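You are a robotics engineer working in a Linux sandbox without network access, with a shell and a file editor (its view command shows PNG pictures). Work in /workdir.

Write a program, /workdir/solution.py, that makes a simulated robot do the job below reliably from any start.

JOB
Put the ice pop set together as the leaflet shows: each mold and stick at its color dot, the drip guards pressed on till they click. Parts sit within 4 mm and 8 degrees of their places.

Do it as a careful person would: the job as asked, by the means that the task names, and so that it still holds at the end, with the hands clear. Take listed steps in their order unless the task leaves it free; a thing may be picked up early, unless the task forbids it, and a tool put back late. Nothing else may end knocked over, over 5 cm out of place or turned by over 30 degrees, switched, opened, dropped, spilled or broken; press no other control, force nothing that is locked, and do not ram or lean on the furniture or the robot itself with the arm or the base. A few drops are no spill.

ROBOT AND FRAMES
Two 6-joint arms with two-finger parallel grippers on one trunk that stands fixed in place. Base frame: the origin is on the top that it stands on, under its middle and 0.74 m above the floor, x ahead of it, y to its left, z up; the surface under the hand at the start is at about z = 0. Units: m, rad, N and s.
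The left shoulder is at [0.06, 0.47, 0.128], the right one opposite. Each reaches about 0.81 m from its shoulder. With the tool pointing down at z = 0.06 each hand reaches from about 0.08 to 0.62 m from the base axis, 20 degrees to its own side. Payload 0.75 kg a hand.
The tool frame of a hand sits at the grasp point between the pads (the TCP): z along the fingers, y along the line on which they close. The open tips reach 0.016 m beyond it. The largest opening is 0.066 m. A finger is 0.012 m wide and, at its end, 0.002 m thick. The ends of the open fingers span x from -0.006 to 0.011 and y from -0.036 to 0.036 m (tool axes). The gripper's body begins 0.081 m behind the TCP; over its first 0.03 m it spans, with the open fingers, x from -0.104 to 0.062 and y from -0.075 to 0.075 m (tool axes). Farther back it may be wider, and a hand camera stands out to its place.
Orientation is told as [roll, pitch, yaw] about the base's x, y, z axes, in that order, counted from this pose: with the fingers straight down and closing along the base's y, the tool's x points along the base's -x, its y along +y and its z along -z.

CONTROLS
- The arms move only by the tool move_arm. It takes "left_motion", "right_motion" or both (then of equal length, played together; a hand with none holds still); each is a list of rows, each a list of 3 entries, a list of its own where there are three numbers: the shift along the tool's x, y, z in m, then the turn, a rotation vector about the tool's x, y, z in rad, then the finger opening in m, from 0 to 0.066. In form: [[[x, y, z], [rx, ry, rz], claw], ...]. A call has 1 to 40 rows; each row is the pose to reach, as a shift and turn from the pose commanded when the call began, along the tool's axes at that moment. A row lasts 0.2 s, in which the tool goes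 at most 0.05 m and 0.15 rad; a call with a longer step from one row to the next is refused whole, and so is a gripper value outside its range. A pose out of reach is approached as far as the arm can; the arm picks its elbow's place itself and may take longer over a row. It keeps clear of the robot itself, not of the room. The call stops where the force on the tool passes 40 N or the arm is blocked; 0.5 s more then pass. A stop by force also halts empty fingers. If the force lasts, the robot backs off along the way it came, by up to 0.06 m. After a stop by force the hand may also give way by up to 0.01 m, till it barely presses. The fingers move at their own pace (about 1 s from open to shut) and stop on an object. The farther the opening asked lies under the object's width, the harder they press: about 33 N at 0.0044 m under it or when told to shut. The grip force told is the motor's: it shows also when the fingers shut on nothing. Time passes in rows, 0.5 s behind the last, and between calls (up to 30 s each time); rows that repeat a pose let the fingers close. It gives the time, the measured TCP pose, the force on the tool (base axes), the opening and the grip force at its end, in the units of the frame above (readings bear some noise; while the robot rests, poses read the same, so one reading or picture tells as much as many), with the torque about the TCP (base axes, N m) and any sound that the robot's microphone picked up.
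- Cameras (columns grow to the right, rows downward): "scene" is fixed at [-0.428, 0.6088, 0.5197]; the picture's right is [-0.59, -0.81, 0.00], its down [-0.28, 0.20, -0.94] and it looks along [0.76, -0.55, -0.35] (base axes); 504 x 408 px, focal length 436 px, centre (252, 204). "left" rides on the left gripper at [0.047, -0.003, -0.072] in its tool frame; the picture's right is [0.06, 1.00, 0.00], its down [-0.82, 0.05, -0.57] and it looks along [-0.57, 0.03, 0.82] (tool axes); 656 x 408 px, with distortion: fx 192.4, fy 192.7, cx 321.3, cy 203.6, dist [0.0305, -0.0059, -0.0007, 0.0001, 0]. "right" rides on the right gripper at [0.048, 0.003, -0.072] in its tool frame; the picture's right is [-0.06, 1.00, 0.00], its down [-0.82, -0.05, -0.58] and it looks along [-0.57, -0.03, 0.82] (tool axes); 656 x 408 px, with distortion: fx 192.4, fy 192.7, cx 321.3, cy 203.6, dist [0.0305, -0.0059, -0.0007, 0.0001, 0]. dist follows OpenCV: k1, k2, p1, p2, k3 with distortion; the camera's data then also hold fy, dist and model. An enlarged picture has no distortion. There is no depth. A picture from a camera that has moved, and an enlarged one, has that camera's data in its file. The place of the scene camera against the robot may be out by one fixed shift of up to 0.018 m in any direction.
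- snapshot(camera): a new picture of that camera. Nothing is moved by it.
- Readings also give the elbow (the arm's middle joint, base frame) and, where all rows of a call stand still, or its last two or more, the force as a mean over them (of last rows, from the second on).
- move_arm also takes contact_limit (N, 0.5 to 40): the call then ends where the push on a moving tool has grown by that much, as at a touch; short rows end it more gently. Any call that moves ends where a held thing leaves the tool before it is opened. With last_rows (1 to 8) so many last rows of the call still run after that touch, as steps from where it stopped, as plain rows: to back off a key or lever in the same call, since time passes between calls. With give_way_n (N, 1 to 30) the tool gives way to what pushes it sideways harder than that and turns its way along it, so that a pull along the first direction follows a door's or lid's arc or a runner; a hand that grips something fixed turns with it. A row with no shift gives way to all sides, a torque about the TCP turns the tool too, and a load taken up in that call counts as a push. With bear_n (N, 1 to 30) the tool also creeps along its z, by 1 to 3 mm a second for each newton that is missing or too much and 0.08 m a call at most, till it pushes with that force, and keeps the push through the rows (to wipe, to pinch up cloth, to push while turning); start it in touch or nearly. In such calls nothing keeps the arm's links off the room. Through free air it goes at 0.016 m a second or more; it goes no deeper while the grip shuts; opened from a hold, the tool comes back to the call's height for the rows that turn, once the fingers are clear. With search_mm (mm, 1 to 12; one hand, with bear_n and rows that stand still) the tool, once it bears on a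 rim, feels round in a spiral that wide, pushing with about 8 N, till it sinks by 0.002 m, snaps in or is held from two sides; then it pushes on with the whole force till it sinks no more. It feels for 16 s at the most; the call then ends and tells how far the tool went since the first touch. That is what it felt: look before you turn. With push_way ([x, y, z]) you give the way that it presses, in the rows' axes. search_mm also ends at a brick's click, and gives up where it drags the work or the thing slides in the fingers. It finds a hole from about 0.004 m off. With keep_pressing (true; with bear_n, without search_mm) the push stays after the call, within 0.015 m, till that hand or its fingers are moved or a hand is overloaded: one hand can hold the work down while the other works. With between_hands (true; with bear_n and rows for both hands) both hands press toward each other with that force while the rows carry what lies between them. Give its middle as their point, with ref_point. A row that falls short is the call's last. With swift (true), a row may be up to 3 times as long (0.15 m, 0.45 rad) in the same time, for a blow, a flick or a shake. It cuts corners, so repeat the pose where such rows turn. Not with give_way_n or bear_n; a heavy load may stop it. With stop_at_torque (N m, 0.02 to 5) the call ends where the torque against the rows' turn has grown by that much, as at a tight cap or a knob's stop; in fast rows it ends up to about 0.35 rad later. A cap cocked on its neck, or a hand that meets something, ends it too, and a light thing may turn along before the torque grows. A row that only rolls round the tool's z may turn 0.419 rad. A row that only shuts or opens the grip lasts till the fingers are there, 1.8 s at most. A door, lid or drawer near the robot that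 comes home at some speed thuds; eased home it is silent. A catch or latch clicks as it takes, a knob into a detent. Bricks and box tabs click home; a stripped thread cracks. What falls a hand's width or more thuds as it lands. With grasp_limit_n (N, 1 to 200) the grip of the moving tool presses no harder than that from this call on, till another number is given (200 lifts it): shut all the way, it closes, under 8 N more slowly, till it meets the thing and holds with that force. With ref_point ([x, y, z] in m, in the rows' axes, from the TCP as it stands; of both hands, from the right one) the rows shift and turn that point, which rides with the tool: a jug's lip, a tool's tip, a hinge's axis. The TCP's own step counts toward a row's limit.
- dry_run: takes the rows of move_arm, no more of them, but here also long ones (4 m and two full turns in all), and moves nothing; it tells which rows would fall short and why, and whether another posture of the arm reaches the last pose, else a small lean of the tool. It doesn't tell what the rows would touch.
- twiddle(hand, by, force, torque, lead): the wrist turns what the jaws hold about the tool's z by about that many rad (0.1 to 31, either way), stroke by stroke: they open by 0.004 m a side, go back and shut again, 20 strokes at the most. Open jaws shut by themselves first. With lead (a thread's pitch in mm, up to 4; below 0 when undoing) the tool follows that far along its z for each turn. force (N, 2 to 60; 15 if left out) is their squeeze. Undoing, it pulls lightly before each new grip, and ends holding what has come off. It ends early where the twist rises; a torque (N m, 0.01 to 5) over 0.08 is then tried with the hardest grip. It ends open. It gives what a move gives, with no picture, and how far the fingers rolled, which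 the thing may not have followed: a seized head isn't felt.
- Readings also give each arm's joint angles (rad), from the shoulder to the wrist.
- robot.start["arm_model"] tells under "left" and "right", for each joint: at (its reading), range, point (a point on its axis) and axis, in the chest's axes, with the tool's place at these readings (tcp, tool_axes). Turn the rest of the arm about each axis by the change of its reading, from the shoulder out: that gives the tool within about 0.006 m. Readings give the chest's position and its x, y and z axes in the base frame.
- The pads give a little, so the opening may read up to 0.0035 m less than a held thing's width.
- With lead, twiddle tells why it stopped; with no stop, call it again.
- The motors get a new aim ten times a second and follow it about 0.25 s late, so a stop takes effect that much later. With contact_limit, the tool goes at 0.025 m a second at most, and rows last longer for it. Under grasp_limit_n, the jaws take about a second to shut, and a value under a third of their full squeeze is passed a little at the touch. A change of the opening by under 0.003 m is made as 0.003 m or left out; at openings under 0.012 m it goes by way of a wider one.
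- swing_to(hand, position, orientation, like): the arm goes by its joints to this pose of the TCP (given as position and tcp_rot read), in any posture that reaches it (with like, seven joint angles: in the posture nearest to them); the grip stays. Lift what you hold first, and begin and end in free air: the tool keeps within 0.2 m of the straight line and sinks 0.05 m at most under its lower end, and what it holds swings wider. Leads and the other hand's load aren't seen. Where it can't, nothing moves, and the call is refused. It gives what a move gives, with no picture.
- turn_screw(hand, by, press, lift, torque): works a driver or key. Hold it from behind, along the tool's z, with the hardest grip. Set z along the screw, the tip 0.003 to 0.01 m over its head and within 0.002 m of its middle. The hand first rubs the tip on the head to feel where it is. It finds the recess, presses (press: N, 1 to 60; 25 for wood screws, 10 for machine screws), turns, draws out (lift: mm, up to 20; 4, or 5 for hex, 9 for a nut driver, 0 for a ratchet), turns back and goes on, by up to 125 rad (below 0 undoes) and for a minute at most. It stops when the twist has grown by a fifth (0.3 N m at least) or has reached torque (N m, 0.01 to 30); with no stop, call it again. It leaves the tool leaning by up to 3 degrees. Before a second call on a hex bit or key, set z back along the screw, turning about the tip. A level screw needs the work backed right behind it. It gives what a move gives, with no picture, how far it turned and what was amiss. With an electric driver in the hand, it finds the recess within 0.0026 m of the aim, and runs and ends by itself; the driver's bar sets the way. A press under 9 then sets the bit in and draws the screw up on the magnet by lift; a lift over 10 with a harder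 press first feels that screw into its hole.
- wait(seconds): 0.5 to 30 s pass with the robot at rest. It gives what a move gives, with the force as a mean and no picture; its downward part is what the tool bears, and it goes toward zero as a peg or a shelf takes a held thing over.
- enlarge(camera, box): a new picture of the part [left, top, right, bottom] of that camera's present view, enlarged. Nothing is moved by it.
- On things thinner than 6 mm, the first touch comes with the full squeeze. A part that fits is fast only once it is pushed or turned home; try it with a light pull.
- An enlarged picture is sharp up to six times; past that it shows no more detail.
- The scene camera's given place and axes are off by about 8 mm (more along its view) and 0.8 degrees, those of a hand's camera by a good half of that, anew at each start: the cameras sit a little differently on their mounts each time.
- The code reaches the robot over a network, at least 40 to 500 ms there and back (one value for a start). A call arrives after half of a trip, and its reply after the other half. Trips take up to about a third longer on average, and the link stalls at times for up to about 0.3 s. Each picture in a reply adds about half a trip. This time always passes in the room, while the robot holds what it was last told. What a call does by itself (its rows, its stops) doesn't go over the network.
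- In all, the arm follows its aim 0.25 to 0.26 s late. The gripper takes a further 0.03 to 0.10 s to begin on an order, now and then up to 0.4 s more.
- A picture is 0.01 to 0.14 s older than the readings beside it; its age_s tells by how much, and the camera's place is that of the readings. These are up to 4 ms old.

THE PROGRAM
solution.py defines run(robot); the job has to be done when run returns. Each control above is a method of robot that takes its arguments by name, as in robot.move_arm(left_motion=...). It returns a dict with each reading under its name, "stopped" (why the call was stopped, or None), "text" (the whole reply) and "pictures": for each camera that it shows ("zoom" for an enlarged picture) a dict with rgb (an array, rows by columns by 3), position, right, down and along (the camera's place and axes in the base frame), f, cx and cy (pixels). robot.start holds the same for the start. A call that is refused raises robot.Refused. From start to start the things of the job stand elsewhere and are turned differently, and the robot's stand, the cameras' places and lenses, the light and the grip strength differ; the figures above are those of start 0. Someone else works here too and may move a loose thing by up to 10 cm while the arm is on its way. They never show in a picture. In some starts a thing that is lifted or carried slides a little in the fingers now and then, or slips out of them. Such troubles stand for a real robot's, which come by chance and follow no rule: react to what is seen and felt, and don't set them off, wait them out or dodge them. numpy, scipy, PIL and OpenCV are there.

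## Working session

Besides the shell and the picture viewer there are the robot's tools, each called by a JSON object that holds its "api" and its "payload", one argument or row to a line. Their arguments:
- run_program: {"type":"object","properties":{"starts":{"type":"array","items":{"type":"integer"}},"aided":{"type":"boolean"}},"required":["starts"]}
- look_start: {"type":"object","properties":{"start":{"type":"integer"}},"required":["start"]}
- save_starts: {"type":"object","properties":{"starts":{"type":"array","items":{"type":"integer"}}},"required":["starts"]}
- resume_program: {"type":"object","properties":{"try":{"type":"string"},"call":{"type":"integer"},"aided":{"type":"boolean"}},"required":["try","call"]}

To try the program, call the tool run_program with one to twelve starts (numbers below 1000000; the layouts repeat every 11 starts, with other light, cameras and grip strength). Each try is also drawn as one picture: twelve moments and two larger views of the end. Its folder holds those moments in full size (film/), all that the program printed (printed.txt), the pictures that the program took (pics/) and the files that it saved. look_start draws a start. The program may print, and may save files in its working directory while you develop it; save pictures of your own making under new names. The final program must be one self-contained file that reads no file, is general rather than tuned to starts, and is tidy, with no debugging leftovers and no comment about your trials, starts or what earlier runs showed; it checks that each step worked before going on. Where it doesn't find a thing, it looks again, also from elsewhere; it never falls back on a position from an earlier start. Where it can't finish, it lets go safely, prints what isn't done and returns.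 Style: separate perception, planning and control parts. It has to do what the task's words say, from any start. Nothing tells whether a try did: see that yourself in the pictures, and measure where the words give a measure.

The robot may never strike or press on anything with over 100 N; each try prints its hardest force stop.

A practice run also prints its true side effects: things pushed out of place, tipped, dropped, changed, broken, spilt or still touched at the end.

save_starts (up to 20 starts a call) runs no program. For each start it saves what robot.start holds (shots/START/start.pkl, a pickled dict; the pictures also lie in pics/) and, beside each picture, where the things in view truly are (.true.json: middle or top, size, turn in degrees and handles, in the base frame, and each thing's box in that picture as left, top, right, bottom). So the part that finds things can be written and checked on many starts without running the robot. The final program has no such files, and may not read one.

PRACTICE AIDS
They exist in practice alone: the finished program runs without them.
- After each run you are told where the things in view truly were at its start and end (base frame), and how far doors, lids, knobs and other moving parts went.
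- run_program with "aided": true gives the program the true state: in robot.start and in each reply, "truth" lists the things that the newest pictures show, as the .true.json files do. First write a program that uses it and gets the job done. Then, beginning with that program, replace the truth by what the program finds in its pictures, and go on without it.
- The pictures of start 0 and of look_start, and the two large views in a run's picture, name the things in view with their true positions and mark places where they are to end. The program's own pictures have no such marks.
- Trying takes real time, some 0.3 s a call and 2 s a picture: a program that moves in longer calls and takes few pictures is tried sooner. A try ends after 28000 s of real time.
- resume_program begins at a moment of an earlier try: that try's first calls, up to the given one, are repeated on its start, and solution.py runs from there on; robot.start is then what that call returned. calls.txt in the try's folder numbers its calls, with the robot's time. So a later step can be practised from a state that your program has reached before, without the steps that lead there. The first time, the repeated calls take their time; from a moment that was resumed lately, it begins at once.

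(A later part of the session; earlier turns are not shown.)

{"api": "run_program", "payload": {
  "starts": [0,1,2,4,7,8,10,12,13,14,15,16],
  "aided": true
}}

```text
start 0: the program ran to its end; ended at 1274 s after 557 calls; force stops 0; side effects: none; picture: runs/030_start0/film.png
truly, at the start (base frame, m): ice pop stand middle [0.239, -0.045, 0.009], turned 107.0 degrees; ice pop mold middle [0.472, 0.3, 0.012], turned -170.0 degrees; ice pop stick middle [0.35, -0.318, 0.064], turned -90.0 degrees; ice pop mold middle [0.216, 0.189, 0.053], turned 94.0 degrees; ice pop stick middle [0.35, -0.444, 0.064], turned -90.0 degrees; ice pop mold middle [0.352, 0.158, 0.053], turned -90.0 degrees; ice pop stick middle [0.35, -0.256, 0.064], turned -90.0 degrees; ice pop mold middle [0.275, 0.279, 0.053], turned -139.0 degrees; ice pop stick middle [0.35, -0.382, 0.064], turned -90.0 degrees; drip guard middle [0.262, -0.239, 0.017], turned -179.0 degrees; drip guard middle [0.245, -0.319, 0.017], turned -90.0 degrees; drip guard middle [0.285, -0.392, 0.017], turned -124.0 degrees; drip guard middle [0.201, -0.481, 0.013], turned -109.0 degrees; stick board middle [0.295, -0.35, 0.022], turned -90.0 degrees; leaflet middle [0.554, -0.396, 0.133], turned -89.0 degrees; mold board middle [0.3, 0.2, 0.012], turned -90.0 degrees
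truly, at the end (base frame, m): ice pop stand middle [0.239, -0.046, 0.009], turned 106.0 degrees; ice pop mold middle [0.258, -0.137, 0.049], turned -73.0 degrees; ice pop stick middle [0.258, -0.137, 0.085], turned -73.0 degrees; ice pop mold middle [0.24, -0.078, 0.049], turned -73.0 degrees; ice pop stick middle [0.241, -0.078, 0.085], turned -74.0 degrees; ice pop mold middle [0.223, -0.019, 0.049], turned 107.0 degrees; ice pop stick middle [0.222, -0.019, 0.085], turned -74.0 degrees; ice pop mold middle [0.205, 0.041, 0.049], turned -74.0 degrees; ice pop stick middle [0.205, 0.041, 0.085], turned -73.0 degrees; drip guard middle [0.258, -0.137, 0.096], turned -73.0 degrees; drip guard middle [0.223, -0.019, 0.096], turned -74.0 degrees; drip guard middle [0.24, -0.078, 0.096], turned -74.0 degrees; drip guard middle [0.205, 0.041, 0.096], turned 107.0 degrees; stick board middle [0.295, -0.351, 0.022], turned -90.0 degrees; leaflet middle [0.554, -0.396, 0.133], turned -89.0 degrees; mold board middle [0.3, 0.2, 0.012], turned -90.0 degrees
#111 INJECTED drop of orange mold row 6/16 at [0.254 0.048 0.226]
#111 the left arm stopped: the held thing left the tool.
#112 the orange mold slipped out.
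#416 INJECTED drop of blue stick row 6/22 at [ 0.369 -0.262  0.285]
#416 the right arm stopped: the held thing left the tool.
#417 the blue stick slipped out.
#472 the green stick is not where it was.
#539 the part does not go in.
The ice pop set is put together.
calls 558 real 2041 s in calls 1571 s

start 1: the program ran to its end; ended at 1332 s after 569 calls; force stops 0; side effects: none; picture: runs/030_start1/film.png
truly, at the start (base frame, m): ice pop stand middle [0.22, -0.049, 0.009], turned 155.0 degrees; ice pop mold middle [0.367, 0.343, 0.012], turned -92.0 degrees; ice pop stick middle [0.356, -0.315, 0.064], turned -91.0 degrees; ice pop mold middle [0.128, 0.093, 0.012], turned -162.0 degrees; ice pop stick middle [0.354, -0.442, 0.064], turned -91.0 degrees; ice pop mold middle [0.304, 0.122, 0.053], turned 87.0 degrees; ice pop stick middle [0.357, -0.253, 0.064], turned -91.0 degrees; ice pop mold middle [0.123, 0.218, 0.012], turned 12.0 degrees; ice pop stick middle [0.355, -0.38, 0.064], turned -91.0 degrees; drip guard middle [0.252, -0.253, 0.017], turned -91.0 degrees; drip guard middle [0.251, -0.315, 0.017], turned -91.0 degrees; drip guard middle [0.25, -0.377, 0.017], turned -91.0 degrees; drip guard middle [0.215, -0.46, 0.017], turned -64.0 degrees; mold board middle [0.295, 0.197, 0.012], turned -88.0 degrees; stick board middle [0.3, -0.347, 0.022], turned -91.0 degrees; leaflet middle [0.578, -0.444, 0.133], turned -89.0 degrees
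truly, at the end (base frame, m): ice pop stand middle [0.22, -0.049, 0.009], turned 155.0 degrees; ice pop mold middle [0.301, -0.096, 0.049], turned 155.0 degrees; ice pop stick middle [0.301, -0.096, 0.085], turned -23.0 degrees; ice pop mold middle [0.245, -0.069, 0.049], turned 155.0 degrees; ice pop stick middle [0.245, -0.069, 0.085], turned 154.0 degrees; ice pop mold middle [0.189, -0.043, 0.049], turned 155.0 degrees; ice pop stick middle [0.19, -0.042, 0.085], turned 154.0 degrees; ice pop mold middle [0.133, -0.017, 0.049], turned -25.0 degrees; ice pop stick middle [0.133, -0.016, 0.085], turned -24.0 degrees; drip guard middle [0.189, -0.043, 0.096], turned 154.0 degrees; drip guard middle [0.245, -0.069, 0.096], turned 154.0 degrees; drip guard middle [0.301, -0.096, 0.096], turned 155.0 degrees; drip guard middle [0.133, -0.017, 0.096], turned -25.0 degrees; stick board middle [0.3, -0.347, 0.022], turned -91.0 degrees; leaflet middle [0.578, -0.444, 0.133], turned -89.0 degrees; mold board middle [0.295, 0.197, 0.012], turned -88.0 degrees
#242 the part does not go in.
#360 INJECTED drop of drip guard row 10/23 at [ 0.298 -0.211  0.21 ]
#360 the right arm stopped: the held thing left the tool.
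#361 the drip guard slipped out.
#392 the part does not go in.
#504 INJECTED drop of orange stick row 4/20 at [ 0.367 -0.375  0.248]
#504 the right arm stopped: the held thing left the tool.
#505 the orange stick slipped out.
The ice pop set is put together.
calls 570 real 2125 s in calls 1664 s

start 2: the program ran to its end; ended at 1340 s after 547 calls; force stops 0; side effects: none; picture: runs/030_start2/film.png
truly, at the start (base frame, m): ice pop stand middle [0.212, -0.047, 0.009], turned 18.0 degrees; ice pop mold middle [0.402, 0.286, 0.053], turned -115.0 degrees; ice pop stick middle [0.367, -0.316, 0.064], turned -92.0 degrees; ice pop mold middle [0.257, 0.151, 0.053], turned -86.0 degrees; ice pop stick middle [0.362, -0.442, 0.064], turned -92.0 degrees; ice pop mold middle [0.361, 0.069, 0.012], turned -91.0 degrees; ice pop stick middle [0.37, -0.254, 0.064], turned -92.0 degrees; ice pop mold middle [0.301, 0.271, 0.053], turned -178.0 degrees; ice pop stick middle [0.365, -0.38, 0.064], turned -92.0 degrees; drip guard middle [0.305, -0.218, 0.015], turned -174.0 degrees; drip guard middle [0.262, -0.313, 0.017], turned -92.0 degrees; drip guard middle [0.217, -0.388, 0.017], turned 167.0 degrees; drip guard middle [0.23, -0.47, 0.015], turned -121.0 degrees; leaflet middle [0.576, -0.462, 0.133], turned -87.0 degrees; stick board middle [0.311, -0.346, 0.022], turned -92.0 degrees; mold board middle [0.305, 0.197, 0.012], turned -86.0 degrees
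truly, at the end (base frame, m): ice pop stand middle [0.212, -0.048, 0.009], turned 18.0 degrees; ice pop mold middle [0.121, -0.069, 0.049], turned -162.0 degrees; ice pop stick middle [0.121, -0.07, 0.085], turned 19.0 degrees; ice pop mold middle [0.18, -0.05, 0.049], turned 18.0 degrees; ice pop stick middle [0.18, -0.05, 0.085], turned 17.0 degrees; ice pop mold middle [0.239, -0.031, 0.049], turned -161.0 degrees; ice pop stick middle [0.239, -0.031, 0.085], turned 19.0 degrees; ice pop mold middle [0.298, -0.012, 0.049], turned 18.0 degrees; ice pop stick middle [0.298, -0.012, 0.085], turned 18.0 degrees; drip guard middle [0.18, -0.05, 0.096], turned -162.0 degrees; drip guard middle [0.121, -0.069, 0.096], turned 19.0 degrees; drip guard middle [0.298, -0.012, 0.096], turned 18.0 degrees; drip guard middle [0.239, -0.031, 0.096], turned -161.0 degrees; stick board middle [0.31, -0.347, 0.022], turned -93.0 degrees; leaflet middle [0.576, -0.462, 0.133], turned -87.0 degrees; mold board middle [0.305, 0.197, 0.012], turned -86.0 degrees
#221 INJECTED drop of drip guard row 10/40 at [ 0.275 -0.249  0.145]
#221 the right arm stopped: the held thing left the tool.
#222 the drip guard slipped out.
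#317 the part does not go in.
#431 INJECTED drop of blue stick row 5/22 at [ 0.384 -0.286  0.241]
#431 the right arm stopped: the held thing left the tool.
#432 the blue stick slipped out.
#484 the right arm stopped: stopped in row 10 (right hand): the held thing left the to
#485 the blue stick slipped out.
#494 the blue stick is not where it was.
The ice pop set is put together.
calls 548 real 2261 s in calls 1681 s

start 4: the program ran to its end; ended at 1509 s after 570 calls; force stops 0; side effects: none; picture: runs/030_start4/film.png
truly, at the start (base frame, m): ice pop stand middle [0.269, -0.061, 0.009], turned 106.0 degrees; ice pop mold middle [0.272, 0.276, 0.053], turned -153.0 degrees; ice pop stick middle [0.35, -0.318, 0.064], turned -90.0 degrees; ice pop mold middle [0.238, 0.081, 0.026], turned 106.0 degrees; ice pop stick middle [0.35, -0.444, 0.064], turned -90.0 degrees; ice pop mold middle [0.344, 0.153, 0.053], turned -82.0 degrees; ice pop stick middle [0.35, -0.256, 0.064], turned -90.0 degrees; ice pop mold middle [0.192, 0.205, 0.053], turned -90.0 degrees; ice pop stick middle [0.35, -0.382, 0.064], turned -90.0 degrees; drip guard middle [0.245, -0.257, 0.017], turned -90.0 degrees; drip guard middle [0.245, -0.319, 0.017], turned -90.0 degrees; drip guard middle [0.234, -0.375, 0.017], turned 102.0 degrees; drip guard middle [0.245, -0.443, 0.017], turned -90.0 degrees; mold board middle [0.279, 0.221, 0.012], turned -76.0 degrees; stick board middle [0.295, -0.35, 0.022], turned -90.0 degrees; leaflet middle [0.57, -0.455, 0.133], turned -87.0 degrees
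truly, at the end (base frame, m): ice pop stand middle [0.269, -0.062, 0.009], turned 106.0 degrees; ice pop mold middle [0.288, -0.153, 0.049], turned -74.0 degrees; ice pop stick middle [0.288, -0.153, 0.085], turned 107.0 degrees; ice pop mold middle [0.27, -0.094, 0.049], turned -74.0 degrees; ice pop stick middle [0.271, -0.094, 0.085], turned 106.0 degrees; ice pop mold middle [0.252, -0.034, 0.049], turned -74.0 degrees; ice pop stick middle [0.252, -0.034, 0.085], turned -74.0 degrees; ice pop mold middle [0.235, 0.025, 0.049], turned 107.0 degrees; ice pop stick middle [0.235, 0.025, 0.085], turned -74.0 degrees; drip guard middle [0.235, 0.025, 0.096], turned 106.0 degrees; drip guard middle [0.288, -0.153, 0.096], turned -73.0 degrees; drip guard middle [0.27, -0.094, 0.096], turned 106.0 degrees; drip guard middle [0.252, -0.034, 0.096], turned 106.0 degrees; stick board middle [0.295, -0.349, 0.022], turned -90.0 degrees; mold board middle [0.279, 0.221, 0.012], turned -76.0 degrees; leaflet middle [0.57, -0.455, 0.133], turned -87.0 degrees
#189 the drip guard is not where it was.
#370 INJECTED drop of orange stick row 6/19 at [ 0.368 -0.323  0.279]
#370 the right arm stopped: the held thing left the tool.
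#371 the orange stick slipped out.
#413 the fingers missed the orange stick.
#425 the fingers missed the orange stick.
#437 the fingers missed the orange stick.
#449 the fingers missed the orange stick.
#461 the fingers missed the orange stick.
#473 the fingers missed the orange stick.
#485 the fingers missed the orange stick.
#497 the fingers missed the orange stick.
#509 the fingers missed the orange stick.
The ice pop set is put together.
calls 571 real 2487 s in calls 1782 s

start 7: the program ran to its end; ended at 1351 s after 553 calls; force stops 0; side effects: none; picture: runs/030_start7/film.png
truly, at the start (base frame, m): ice pop stand middle [0.214, -0.045, 0.009], turned 88.0 degrees; ice pop mold middle [0.268, 0.36, 0.012], turned -58.0 degrees; ice pop stick middle [0.362, -0.307, 0.064], turned -94.0 degrees; ice pop mold middle [0.246, 0.204, 0.053], turned 65.0 degrees; ice pop stick middle [0.354, -0.434, 0.064], turned -94.0 degrees; ice pop mold middle [0.356, 0.124, 0.053], turned 99.0 degrees; ice pop stick middle [0.366, -0.246, 0.064], turned -94.0 degrees; ice pop mold middle [0.207, 0.27, 0.053], turned -45.0 degrees; ice pop stick middle [0.358, -0.372, 0.064], turned -94.0 degrees; drip guard middle [0.261, -0.24, 0.017], turned -94.0 degrees; drip guard middle [0.223, -0.31, 0.017], turned -89.0 degrees; drip guard middle [0.194, -0.377, 0.014], turned -35.0 degrees; drip guard middle [0.283, -0.448, 0.017], turned -86.0 degrees; mold board middle [0.3, 0.2, 0.012], turned -90.0 degrees; leaflet middle [0.574, -0.399, 0.133], turned -90.0 degrees; stick board middle [0.305, -0.336, 0.022], turned -94.0 degrees
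truly, at the end (base frame, m): ice pop stand middle [0.214, -0.044, 0.009], turned 88.0 degrees; ice pop mold middle [0.203, -0.137, 0.049], turned -92.0 degrees; ice pop stick middle [0.203, -0.137, 0.085], turned 89.0 degrees; ice pop mold middle [0.205, -0.075, 0.049], turned 89.0 degrees; ice pop stick middle [0.205, -0.075, 0.085], turned -92.0 degrees; ice pop mold middle [0.206, -0.013, 0.049], turned 88.0 degrees; ice pop stick middle [0.207, -0.013, 0.085], turned 87.0 degrees; ice pop mold middle [0.208, 0.049, 0.049], turned 89.0 degrees; ice pop stick middle [0.208, 0.049, 0.085], turned -92.0 degrees; drip guard middle [0.208, 0.049, 0.096], turned -92.0 degrees; drip guard middle [0.205, -0.075, 0.096], turned 89.0 degrees; drip guard middle [0.203, -0.137, 0.096], turned -91.0 degrees; drip guard middle [0.206, -0.013, 0.096], turned -92.0 degrees; stick board middle [0.305, -0.336, 0.022], turned -94.0 degrees; leaflet middle [0.574, -0.399, 0.133], turned -90.0 degrees; mold board middle [0.3, 0.2, 0.012], turned -90.0 degrees
#271 INJECTED drop of drip guard row 16/31 at [ 0.258 -0.138  0.197]
#271 the right arm stopped: the held thing left the tool.
#272 the drip guard slipped out.
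#361 the drip guard is not where it was.
#450 INJECTED drop of red stick row 8/31 at [ 0.324 -0.254  0.228]
#450 the right arm stopped: the held thing left the tool.
#451 the red stick slipped out.
The ice pop set is put together.
calls 554 real 2219 s in calls 1695 s

start 8: the program ran to its end; ended at 1089 s after 492 calls; force stops 0; side effects: none; picture: runs/030_start8/film.png
truly, at the start (base frame, m): ice pop stand middle [0.225, -0.063, 0.009], turned -2.0 degrees; ice pop mold middle [0.401, 0.336, 0.012], turned 71.0 degrees; ice pop stick middle [0.348, -0.313, 0.064], turned -86.0 degrees; ice pop mold middle [0.204, 0.142, 0.053], turned 62.0 degrees; ice pop stick middle [0.358, -0.439, 0.064], turned -86.0 degrees; ice pop mold middle [0.346, 0.037, 0.023], turned -14.0 degrees; ice pop stick middle [0.344, -0.251, 0.064], turned -86.0 degrees; ice pop mold middle [0.268, 0.29, 0.053], turned -97.0 degrees; ice pop stick middle [0.353, -0.377, 0.064], turned -86.0 degrees; drip guard middle [0.288, -0.217, 0.012], turned 95.0 degrees; drip guard middle [0.244, -0.322, 0.017], turned -86.0 degrees; drip guard middle [0.248, -0.383, 0.017], turned -86.0 degrees; drip guard middle [0.222, -0.45, 0.017], turned 74.0 degrees; mold board middle [0.315, 0.203, 0.012], turned -97.0 degrees; stick board middle [0.296, -0.349, 0.022], turned -86.0 degrees; leaflet middle [0.546, -0.445, 0.133], turned -92.0 degrees
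truly, at the end (base frame, m): ice pop stand middle [0.225, -0.061, 0.009], turned -3.0 degrees; ice pop mold middle [0.133, -0.048, 0.049], turned 178.0 degrees; ice pop stick middle [0.133, -0.048, 0.085], turned -3.0 degrees; ice pop mold middle [0.194, -0.052, 0.049], turned -3.0 degrees; ice pop stick middle [0.194, -0.052, 0.085], turned -3.0 degrees; ice pop mold middle [0.256, -0.054, 0.049], turned 178.0 degrees; ice pop stick middle [0.257, -0.054, 0.085], turned 178.0 degrees; ice pop mold middle [0.319, -0.057, 0.049], turned 178.0 degrees; ice pop stick middle [0.318, -0.057, 0.085], turned -2.0 degrees; drip guard middle [0.319, -0.057, 0.096], turned 178.0 degrees; drip guard middle [0.133, -0.048, 0.096], turned 178.0 degrees; drip guard middle [0.194, -0.052, 0.096], turned 177.0 degrees; drip guard middle [0.256, -0.054, 0.096], turned 177.0 degrees; stick board middle [0.295, -0.349, 0.022], turned -86.0 degrees; leaflet middle [0.546, -0.445, 0.133], turned -92.0 degrees; mold board middle [0.315, 0.203, 0.012], turned -97.0 degrees
#172 the orange mold is not in line.
#198 INJECTED drop of red mold row 9/25 at [0.334 0.295 0.233]
#198 the left arm stopped: the held thing left the tool.
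#199 the red mold slipped out.
#389 INJECTED drop of orange stick row 2/21 at [ 0.359 -0.424  0.213]
#389 the right arm stopped: the held thing left the tool.
#390 the orange stick slipped out.
The ice pop set is put together.
calls 493 real 1678 s in calls 1343 s

start 10: the program ran to its end; ended at 1159 s after 505 calls; force stops 0; side effects: none; picture: runs/030_start10/film.png
truly, at the start (base frame, m): ice pop stand middle [0.215, -0.088, 0.009], turned -143.0 degrees; ice pop mold middle [0.314, 0.271, 0.053], turned -85.0 degrees; ice pop stick middle [0.349, -0.328, 0.064], turned -90.0 degrees; ice pop mold middle [0.127, 0.19, 0.012], turned -10.0 degrees; ice pop stick middle [0.349, -0.455, 0.064], turned -90.0 degrees; ice pop mold middle [0.325, 0.043, 0.023], turned -138.0 degrees; ice pop stick middle [0.349, -0.266, 0.064], turned -90.0 degrees; ice pop mold middle [0.183, 0.345, 0.012], turned 101.0 degrees; ice pop stick middle [0.349, -0.393, 0.064], turned -90.0 degrees; drip guard middle [0.206, -0.253, 0.017], turned -90.0 degrees; drip guard middle [0.244, -0.329, 0.017], turned -90.0 degrees; drip guard middle [0.244, -0.391, 0.017], turned -90.0 degrees; drip guard middle [0.2, -0.463, 0.017], turned 109.0 degrees; stick board middle [0.294, -0.36, 0.022], turned -90.0 degrees; leaflet middle [0.541, -0.405, 0.133], turned -83.0 degrees; mold board middle [0.3, 0.2, 0.012], turned -90.0 degrees
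truly, at the end (base frame, m): ice pop stand middle [0.217, -0.088, 0.009], turned -143.0 degrees; ice pop mold middle [0.296, -0.039, 0.049], turned -143.0 degrees; ice pop stick middle [0.296, -0.039, 0.085], turned 37.0 degrees; ice pop mold middle [0.246, -0.076, 0.049], turned 37.0 degrees; ice pop stick middle [0.246, -0.076, 0.085], turned 38.0 degrees; ice pop mold middle [0.197, -0.112, 0.049], turned 37.0 degrees; ice pop stick middle [0.197, -0.113, 0.085], turned -143.0 degrees; ice pop mold middle [0.147, -0.15, 0.049], turned 37.0 degrees; ice pop stick middle [0.148, -0.15, 0.085], turned 36.0 degrees; drip guard middle [0.296, -0.039, 0.096], turned -143.0 degrees; drip guard middle [0.147, -0.15, 0.096], turned 37.0 degrees; drip guard middle [0.197, -0.112, 0.096], turned -143.0 degrees; drip guard middle [0.246, -0.076, 0.096], turned -142.0 degrees; stick board middle [0.294, -0.361, 0.022], turned -90.0 degrees; leaflet middle [0.541, -0.405, 0.133], turned -83.0 degrees; mold board middle [0.3, 0.2, 0.012], turned -90.0 degrees
#180 the part does not go in.
#380 INJECTED drop of green stick row 12/25 at [ 0.259 -0.175  0.266]
#380 the right arm stopped: the held thing left the tool.
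#381 the green stick slipped out.
The ice pop set is put together.
calls 506 real 1835 s in calls 1442 s

start 12: the program ran to its end; ended at 1546 s after 679 calls; force stops 0; side effects: none; picture: runs/030_start12/film.png
truly, at the start (base frame, m): ice pop stand middle [0.22, -0.049, 0.009], turned 155.0 degrees; ice pop mold middle [0.367, 0.343, 0.012], turned -92.0 degrees; ice pop stick middle [0.356, -0.315, 0.064], turned -91.0 degrees; ice pop mold middle [0.128, 0.093, 0.012], turned -162.0 degrees; ice pop stick middle [0.354, -0.442, 0.064], turned -91.0 degrees; ice pop mold middle [0.304, 0.122, 0.053], turned 87.0 degrees; ice pop stick middle [0.357, -0.253, 0.064], turned -91.0 degrees; ice pop mold middle [0.123, 0.218, 0.012], turned 12.0 degrees; ice pop stick middle [0.355, -0.38, 0.064], turned -91.0 degrees; drip guard middle [0.252, -0.253, 0.017], turned -91.0 degrees; drip guard middle [0.251, -0.315, 0.017], turned -91.0 degrees; drip guard middle [0.25, -0.377, 0.017], turned -91.0 degrees; drip guard middle [0.215, -0.46, 0.017], turned -64.0 degrees; stick board middle [0.3, -0.347, 0.022], turned -91.0 degrees; mold board middle [0.295, 0.197, 0.012], turned -88.0 degrees; leaflet middle [0.578, -0.444, 0.133], turned -89.0 degrees
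truly, at the end (base frame, m): ice pop stand middle [0.213, -0.083, 0.009], turned 166.0 degrees; ice pop mold middle [0.302, -0.112, 0.049], turned 166.0 degrees; ice pop stick middle [0.302, -0.112, 0.085], turned -15.0 degrees; ice pop mold middle [0.242, -0.097, 0.049], turned 166.0 degrees; ice pop stick middle [0.242, -0.097, 0.085], turned -14.0 degrees; ice pop mold middle [0.181, -0.083, 0.049], turned 166.0 degrees; ice pop stick middle [0.182, -0.083, 0.085], turned -14.0 degrees; ice pop mold middle [0.127, -0.045, 0.042], turned -12.0 degrees; ice pop stick middle [0.132, 0.005, 0.084], turned 162.0 degrees; drip guard middle [0.242, -0.097, 0.096], turned 166.0 degrees; drip guard middle [0.302, -0.112, 0.096], turned 166.0 degrees; drip guard middle [0.137, 0.001, 0.047], turned 168.0 degrees; drip guard middle [0.181, -0.083, 0.096], turned 166.0 degrees; stick board middle [0.3, -0.347, 0.022], turned -91.0 degrees; leaflet middle [0.578, -0.444, 0.133], turned -89.0 degrees; mold board middle [0.295, 0.197, 0.012], turned -88.0 degrees
#118 the part does not go in.
#365 INJECTED drop of drip guard row 10/22 at [ 0.305 -0.223  0.212]
#365 the right arm stopped: the held thing left the tool.
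#366 the drip guard slipped out.
#457 INJECTED drop of blue stick row 5/21 at [ 0.348 -0.283  0.26 ]
#457 the right arm stopped: the held thing left the tool.
#458 the blue stick slipped out.
#585 the part does not go in.
#595 the part does not go in.
#607 the part does not go in.
#619 the part does not go in.
#643 the stand is not where it was.
The ice pop set is put together.
calls 680 real 2490 s in calls 1956 s

start 13: the program ran to its end; ended at 1317 s after 522 calls; force stops 0; side effects: none; picture: runs/030_start13/film.png
truly, at the start (base frame, m): ice pop stand middle [0.212, -0.047, 0.009], turned 18.0 degrees; ice pop mold middle [0.402, 0.286, 0.053], turned -115.0 degrees; ice pop stick middle [0.367, -0.316, 0.064], turned -92.0 degrees; ice pop mold middle [0.257, 0.151, 0.053], turned -86.0 degrees; ice pop stick middle [0.362, -0.442, 0.064], turned -92.0 degrees; ice pop mold middle [0.361, 0.069, 0.012], turned -91.0 degrees; ice pop stick middle [0.37, -0.254, 0.064], turned -92.0 degrees; ice pop mold middle [0.301, 0.271, 0.053], turned -178.0 degrees; ice pop stick middle [0.365, -0.38, 0.064], turned -92.0 degrees; drip guard middle [0.305, -0.218, 0.015], turned -174.0 degrees; drip guard middle [0.262, -0.313, 0.017], turned -92.0 degrees; drip guard middle [0.217, -0.388, 0.017], turned 167.0 degrees; drip guard middle [0.23, -0.47, 0.015], turned -121.0 degrees; stick board middle [0.311, -0.346, 0.022], turned -92.0 degrees; leaflet middle [0.576, -0.462, 0.133], turned -87.0 degrees; mold board middle [0.305, 0.197, 0.012], turned -86.0 degrees
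truly, at the end (base frame, m): ice pop stand middle [0.212, -0.048, 0.009], turned 18.0 degrees; ice pop mold middle [0.121, -0.07, 0.049], turned -162.0 degrees; ice pop stick middle [0.121, -0.07, 0.085], turned 19.0 degrees; ice pop mold middle [0.18, -0.05, 0.049], turned 18.0 degrees; ice pop stick middle [0.18, -0.05, 0.085], turned 19.0 degrees; ice pop mold middle [0.24, -0.031, 0.049], turned -161.0 degrees; ice pop stick middle [0.24, -0.031, 0.085], turned 19.0 degrees; ice pop mold middle [0.298, -0.012, 0.049], turned -162.0 degrees; ice pop stick middle [0.299, -0.012, 0.085], turned 18.0 degrees; drip guard middle [0.24, -0.031, 0.096], turned -161.0 degrees; drip guard middle [0.298, -0.012, 0.096], turned 18.0 degrees; drip guard middle [0.121, -0.07, 0.096], turned 19.0 degrees; drip guard middle [0.18, -0.05, 0.096], turned -161.0 degrees; stick board middle [0.311, -0.347, 0.022], turned -93.0 degrees; leaflet middle [0.576, -0.462, 0.133], turned -87.0 degrees; mold board middle [0.305, 0.197, 0.012], turned -86.0 degrees
#394 INJECTED drop of blue stick row 2/22 at [ 0.373 -0.356  0.201]
#394 the right arm stopped: the held thing left the tool.
#395 the blue stick slipped out.
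#440 the blue stick does not show well in the hand.
#443 the blue stick does not show well in the hand.
#446 the blue stick does not show well in the hand.
#449 the blue stick does not show well in the hand.
#452 the blue stick does not show well in the hand.
#458 the blue stick does not show well in the hand.
#467 the blue stick does not show well in the hand.
#470 the blue stick does not show well in the hand.
#491 the blue stick is not where it was.
The ice pop set is put together.
calls 523 real 2107 s in calls 1596 s

start 14: the program ran to its end; ended at 2825 s after 1018 calls; force stops 0; side effects: none; picture: runs/030_start14/film.png
truly, at the start (base frame, m): ice pop stand middle [0.226, -0.001, 0.009], turned -164.0 degrees; ice pop mold middle [0.352, 0.292, 0.053], turned -90.0 degrees; ice pop stick middle [0.357, -0.245, 0.064], turned -82.0 degrees; ice pop mold middle [0.203, 0.2, 0.053], turned 169.0 degrees; ice pop stick middle [0.374, -0.371, 0.064], turned -82.0 degrees; ice pop mold middle [0.401, 0.183, 0.053], turned 142.0 degrees; ice pop stick middle [0.348, -0.184, 0.064], turned -82.0 degrees; ice pop mold middle [0.285, 0.332, 0.053], turned 71.0 degrees; ice pop stick middle [0.366, -0.309, 0.064], turned -82.0 degrees; drip guard middle [0.244, -0.2, 0.017], turned -82.0 degrees; drip guard middle [0.253, -0.261, 0.017], turned -82.0 degrees; drip guard middle [0.261, -0.322, 0.017], turned -82.0 degrees; drip guard middle [0.211, -0.407, 0.012], turned -166.0 degrees; stick board middle [0.307, -0.285, 0.022], turned -82.0 degrees; leaflet middle [0.566, -0.409, 0.133], turned -94.0 degrees; mold board middle [0.3, 0.25, 0.012], turned -90.0 degrees
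truly, at the end (base frame, m): ice pop stand middle [0.226, -0.002, 0.009], turned -164.0 degrees; ice pop mold middle [0.318, 0.016, 0.049], turned -163.0 degrees; ice pop stick middle [0.318, 0.016, 0.085], turned 17.0 degrees; ice pop mold middle [0.259, -0.001, 0.049], turned 16.0 degrees; ice pop stick middle [0.397, -0.348, 0.02], turned -175.0 degrees; ice pop mold middle [0.198, -0.019, 0.049], turned -164.0 degrees; ice pop stick middle [0.198, -0.019, 0.085], turned 17.0 degrees; ice pop mold middle [0.139, -0.035, 0.049], turned 17.0 degrees; drip guard middle [0.198, -0.019, 0.096], turned -163.0 degrees; drip guard middle [0.259, -0.001, 0.096], turned -164.0 degrees; drip guard middle [0.318, 0.016, 0.096], turned 17.0 degrees; stick board middle [0.306, -0.285, 0.022], turned -82.0 degrees; mold board middle [0.3, 0.25, 0.012], turned -90.0 degrees; leaflet middle [0.566, -0.409, 0.133], turned -94.0 degrees
#142 the part does not go in.
#270 the drip guard is not where it was.
#348 INJECTED drop of orange stick row 3/22 at [ 0.382 -0.342  0.236]
#348 the right arm stopped: the held thing left the tool.
#349 the orange stick slipped out.
#689 the part does not go in.
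Not done: no stick sits at the orange dot.
calls 1019 real 4244 s in calls 3200 s

start 15: the program ran to its end; ended at 926 s after 407 calls; force stops 0; side effects: none; picture: runs/030_start15/film.png
truly, at the start (base frame, m): ice pop stand middle [0.269, -0.061, 0.009], turned 106.0 degrees; ice pop mold middle [0.272, 0.276, 0.053], turned -153.0 degrees; ice pop stick middle [0.35, -0.318, 0.064], turned -90.0 degrees; ice pop mold middle [0.238, 0.081, 0.026], turned 106.0 degrees; ice pop stick middle [0.35, -0.444, 0.064], turned -90.0 degrees; ice pop mold middle [0.344, 0.153, 0.053], turned -82.0 degrees; ice pop stick middle [0.35, -0.256, 0.064], turned -90.0 degrees; ice pop mold middle [0.192, 0.205, 0.053], turned -90.0 degrees; ice pop stick middle [0.35, -0.382, 0.064], turned -90.0 degrees; drip guard middle [0.245, -0.257, 0.017], turned -90.0 degrees; drip guard middle [0.245, -0.319, 0.017], turned -90.0 degrees; drip guard middle [0.234, -0.375, 0.017], turned 102.0 degrees; drip guard middle [0.245, -0.443, 0.017], turned -90.0 degrees; stick board middle [0.295, -0.35, 0.022], turned -90.0 degrees; leaflet middle [0.57, -0.455, 0.133], turned -87.0 degrees; mold board middle [0.279, 0.221, 0.012], turned -76.0 degrees
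truly, at the end (base frame, m): ice pop stand middle [0.268, -0.061, 0.009], turned 106.0 degrees; ice pop mold middle [0.286, -0.153, 0.049], turned -74.0 degrees; ice pop stick middle [0.286, -0.153, 0.085], turned 106.0 degrees; ice pop mold middle [0.269, -0.093, 0.049], turned -74.0 degrees; ice pop stick middle [0.269, -0.093, 0.085], turned -74.0 degrees; ice pop mold middle [0.252, -0.033, 0.049], turned 106.0 degrees; ice pop stick middle [0.251, -0.033, 0.085], turned 105.0 degrees; ice pop mold middle [0.235, 0.027, 0.049], turned -74.0 degrees; ice pop stick middle [0.345, -0.169, 0.03], turned -83.0 degrees; drip guard middle [0.235, 0.027, 0.096], turned -74.0 degrees; drip guard middle [0.252, -0.033, 0.096], turned 106.0 degrees; drip guard middle [0.286, -0.153, 0.096], turned 106.0 degrees; drip guard middle [0.269, -0.093, 0.096], turned 106.0 degrees; stick board middle [0.295, -0.35, 0.022], turned -90.0 degrees; mold board middle [0.279, 0.221, 0.012], turned -76.0 degrees; leaflet middle [0.57, -0.455, 0.133], turned -87.0 degrees
#316 INJECTED drop of blue stick row 9/21 at [ 0.362 -0.168  0.3  ]
#316 the right arm stopped: the held thing left the tool.
#317 the blue stick slipped out.
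Not done: no stick sits at the blue dot.
calls 408 real 1476 s in calls 1111 s

start 16: the program ran to its end; ended at 1079 s after 493 calls; force stops 0; side effects: none; picture: runs/030_start16/film.png
truly, at the start (base frame, m): ice pop stand middle [0.215, -0.132, 0.009], turned 178.0 degrees; ice pop mold middle [0.38, 0.284, 0.053], turned 110.0 degrees; ice pop stick middle [0.36, -0.311, 0.064], turned -90.0 degrees; ice pop mold middle [0.197, 0.13, 0.053], turned 179.0 degrees; ice pop stick middle [0.361, -0.438, 0.064], turned -90.0 degrees; ice pop mold middle [0.321, 0.042, 0.012], turned -86.0 degrees; ice pop stick middle [0.36, -0.249, 0.064], turned -90.0 degrees; ice pop mold middle [0.234, 0.208, 0.053], turned -104.0 degrees; ice pop stick middle [0.36, -0.376, 0.064], turned -90.0 degrees; drip guard middle [0.255, -0.251, 0.017], turned -90.0 degrees; drip guard middle [0.255, -0.313, 0.017], turned -90.0 degrees; drip guard middle [0.255, -0.375, 0.017], turned -90.0 degrees; drip guard middle [0.195, -0.466, 0.013], turned -3.0 degrees; stick board middle [0.305, -0.344, 0.022], turned -90.0 degrees; leaflet middle [0.548, -0.417, 0.133], turned -95.0 degrees; mold board middle [0.3, 0.2, 0.012], turned -90.0 degrees
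truly, at the end (base frame, m): ice pop stand middle [0.215, -0.131, 0.009], turned 178.0 degrees; ice pop mold middle [0.307, -0.143, 0.049], turned -2.0 degrees; ice pop stick middle [0.308, -0.143, 0.085], turned -1.0 degrees; ice pop mold middle [0.246, -0.14, 0.049], turned 178.0 degrees; ice pop stick middle [0.246, -0.14, 0.085], turned -2.0 degrees; ice pop mold middle [0.184, -0.138, 0.049], turned -3.0 degrees; ice pop stick middle [0.184, -0.138, 0.085], turned 177.0 degrees; ice pop mold middle [0.121, -0.135, 0.049], turned 177.0 degrees; ice pop stick middle [0.122, -0.136, 0.085], turned -3.0 degrees; drip guard middle [0.307, -0.143, 0.096], turned 179.0 degrees; drip guard middle [0.246, -0.14, 0.096], turned 178.0 degrees; drip guard middle [0.184, -0.138, 0.096], turned 177.0 degrees; drip guard middle [0.121, -0.135, 0.096], turned 178.0 degrees; stick board middle [0.305, -0.344, 0.022], turned -90.0 degrees; leaflet middle [0.548, -0.417, 0.133], turned -95.0 degrees; mold board middle [0.3, 0.2, 0.012], turned -90.0 degrees
#181 INJECTED drop of green mold row 10/27 at [0.224 0.013 0.143]
#181 the right arm stopped: the held thing left the tool.
#182 the green mold slipped out.
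#252 INJECTED drop of drip guard row 20/40 at [ 0.29  -0.286  0.173]
#252 the right arm stopped: the held thing left the tool.
#253 the drip guard slipped out.
#458 INJECTED drop of green stick row 8/20 at [ 0.273 -0.184  0.274]
#458 the right arm stopped: the held thing left the tool.
#459 the green stick slipped out.
The ice pop set is put together.
calls 494 real 1703 s in calls 1343 s
```

```bash
cd /workdir; ls; wc -l src/*
```

```text
build.py
dev
final_028.py
mk.sh
pics
runs
shots
solution.py
src
src_023
src_025
src_026
src_027
src_029
src_ctx9a
start0
summ.py
   126 src/a_geometry.py
   107 src/b_robot.py
   196 src/c_parts.py
   501 src/d_perception.py
    84 src/e_calibration.py
   173 src/e_scene.py
   449 src/f_planning.py
   249 src/h_control.py
   486 src/j_job.py
  2371 total
```

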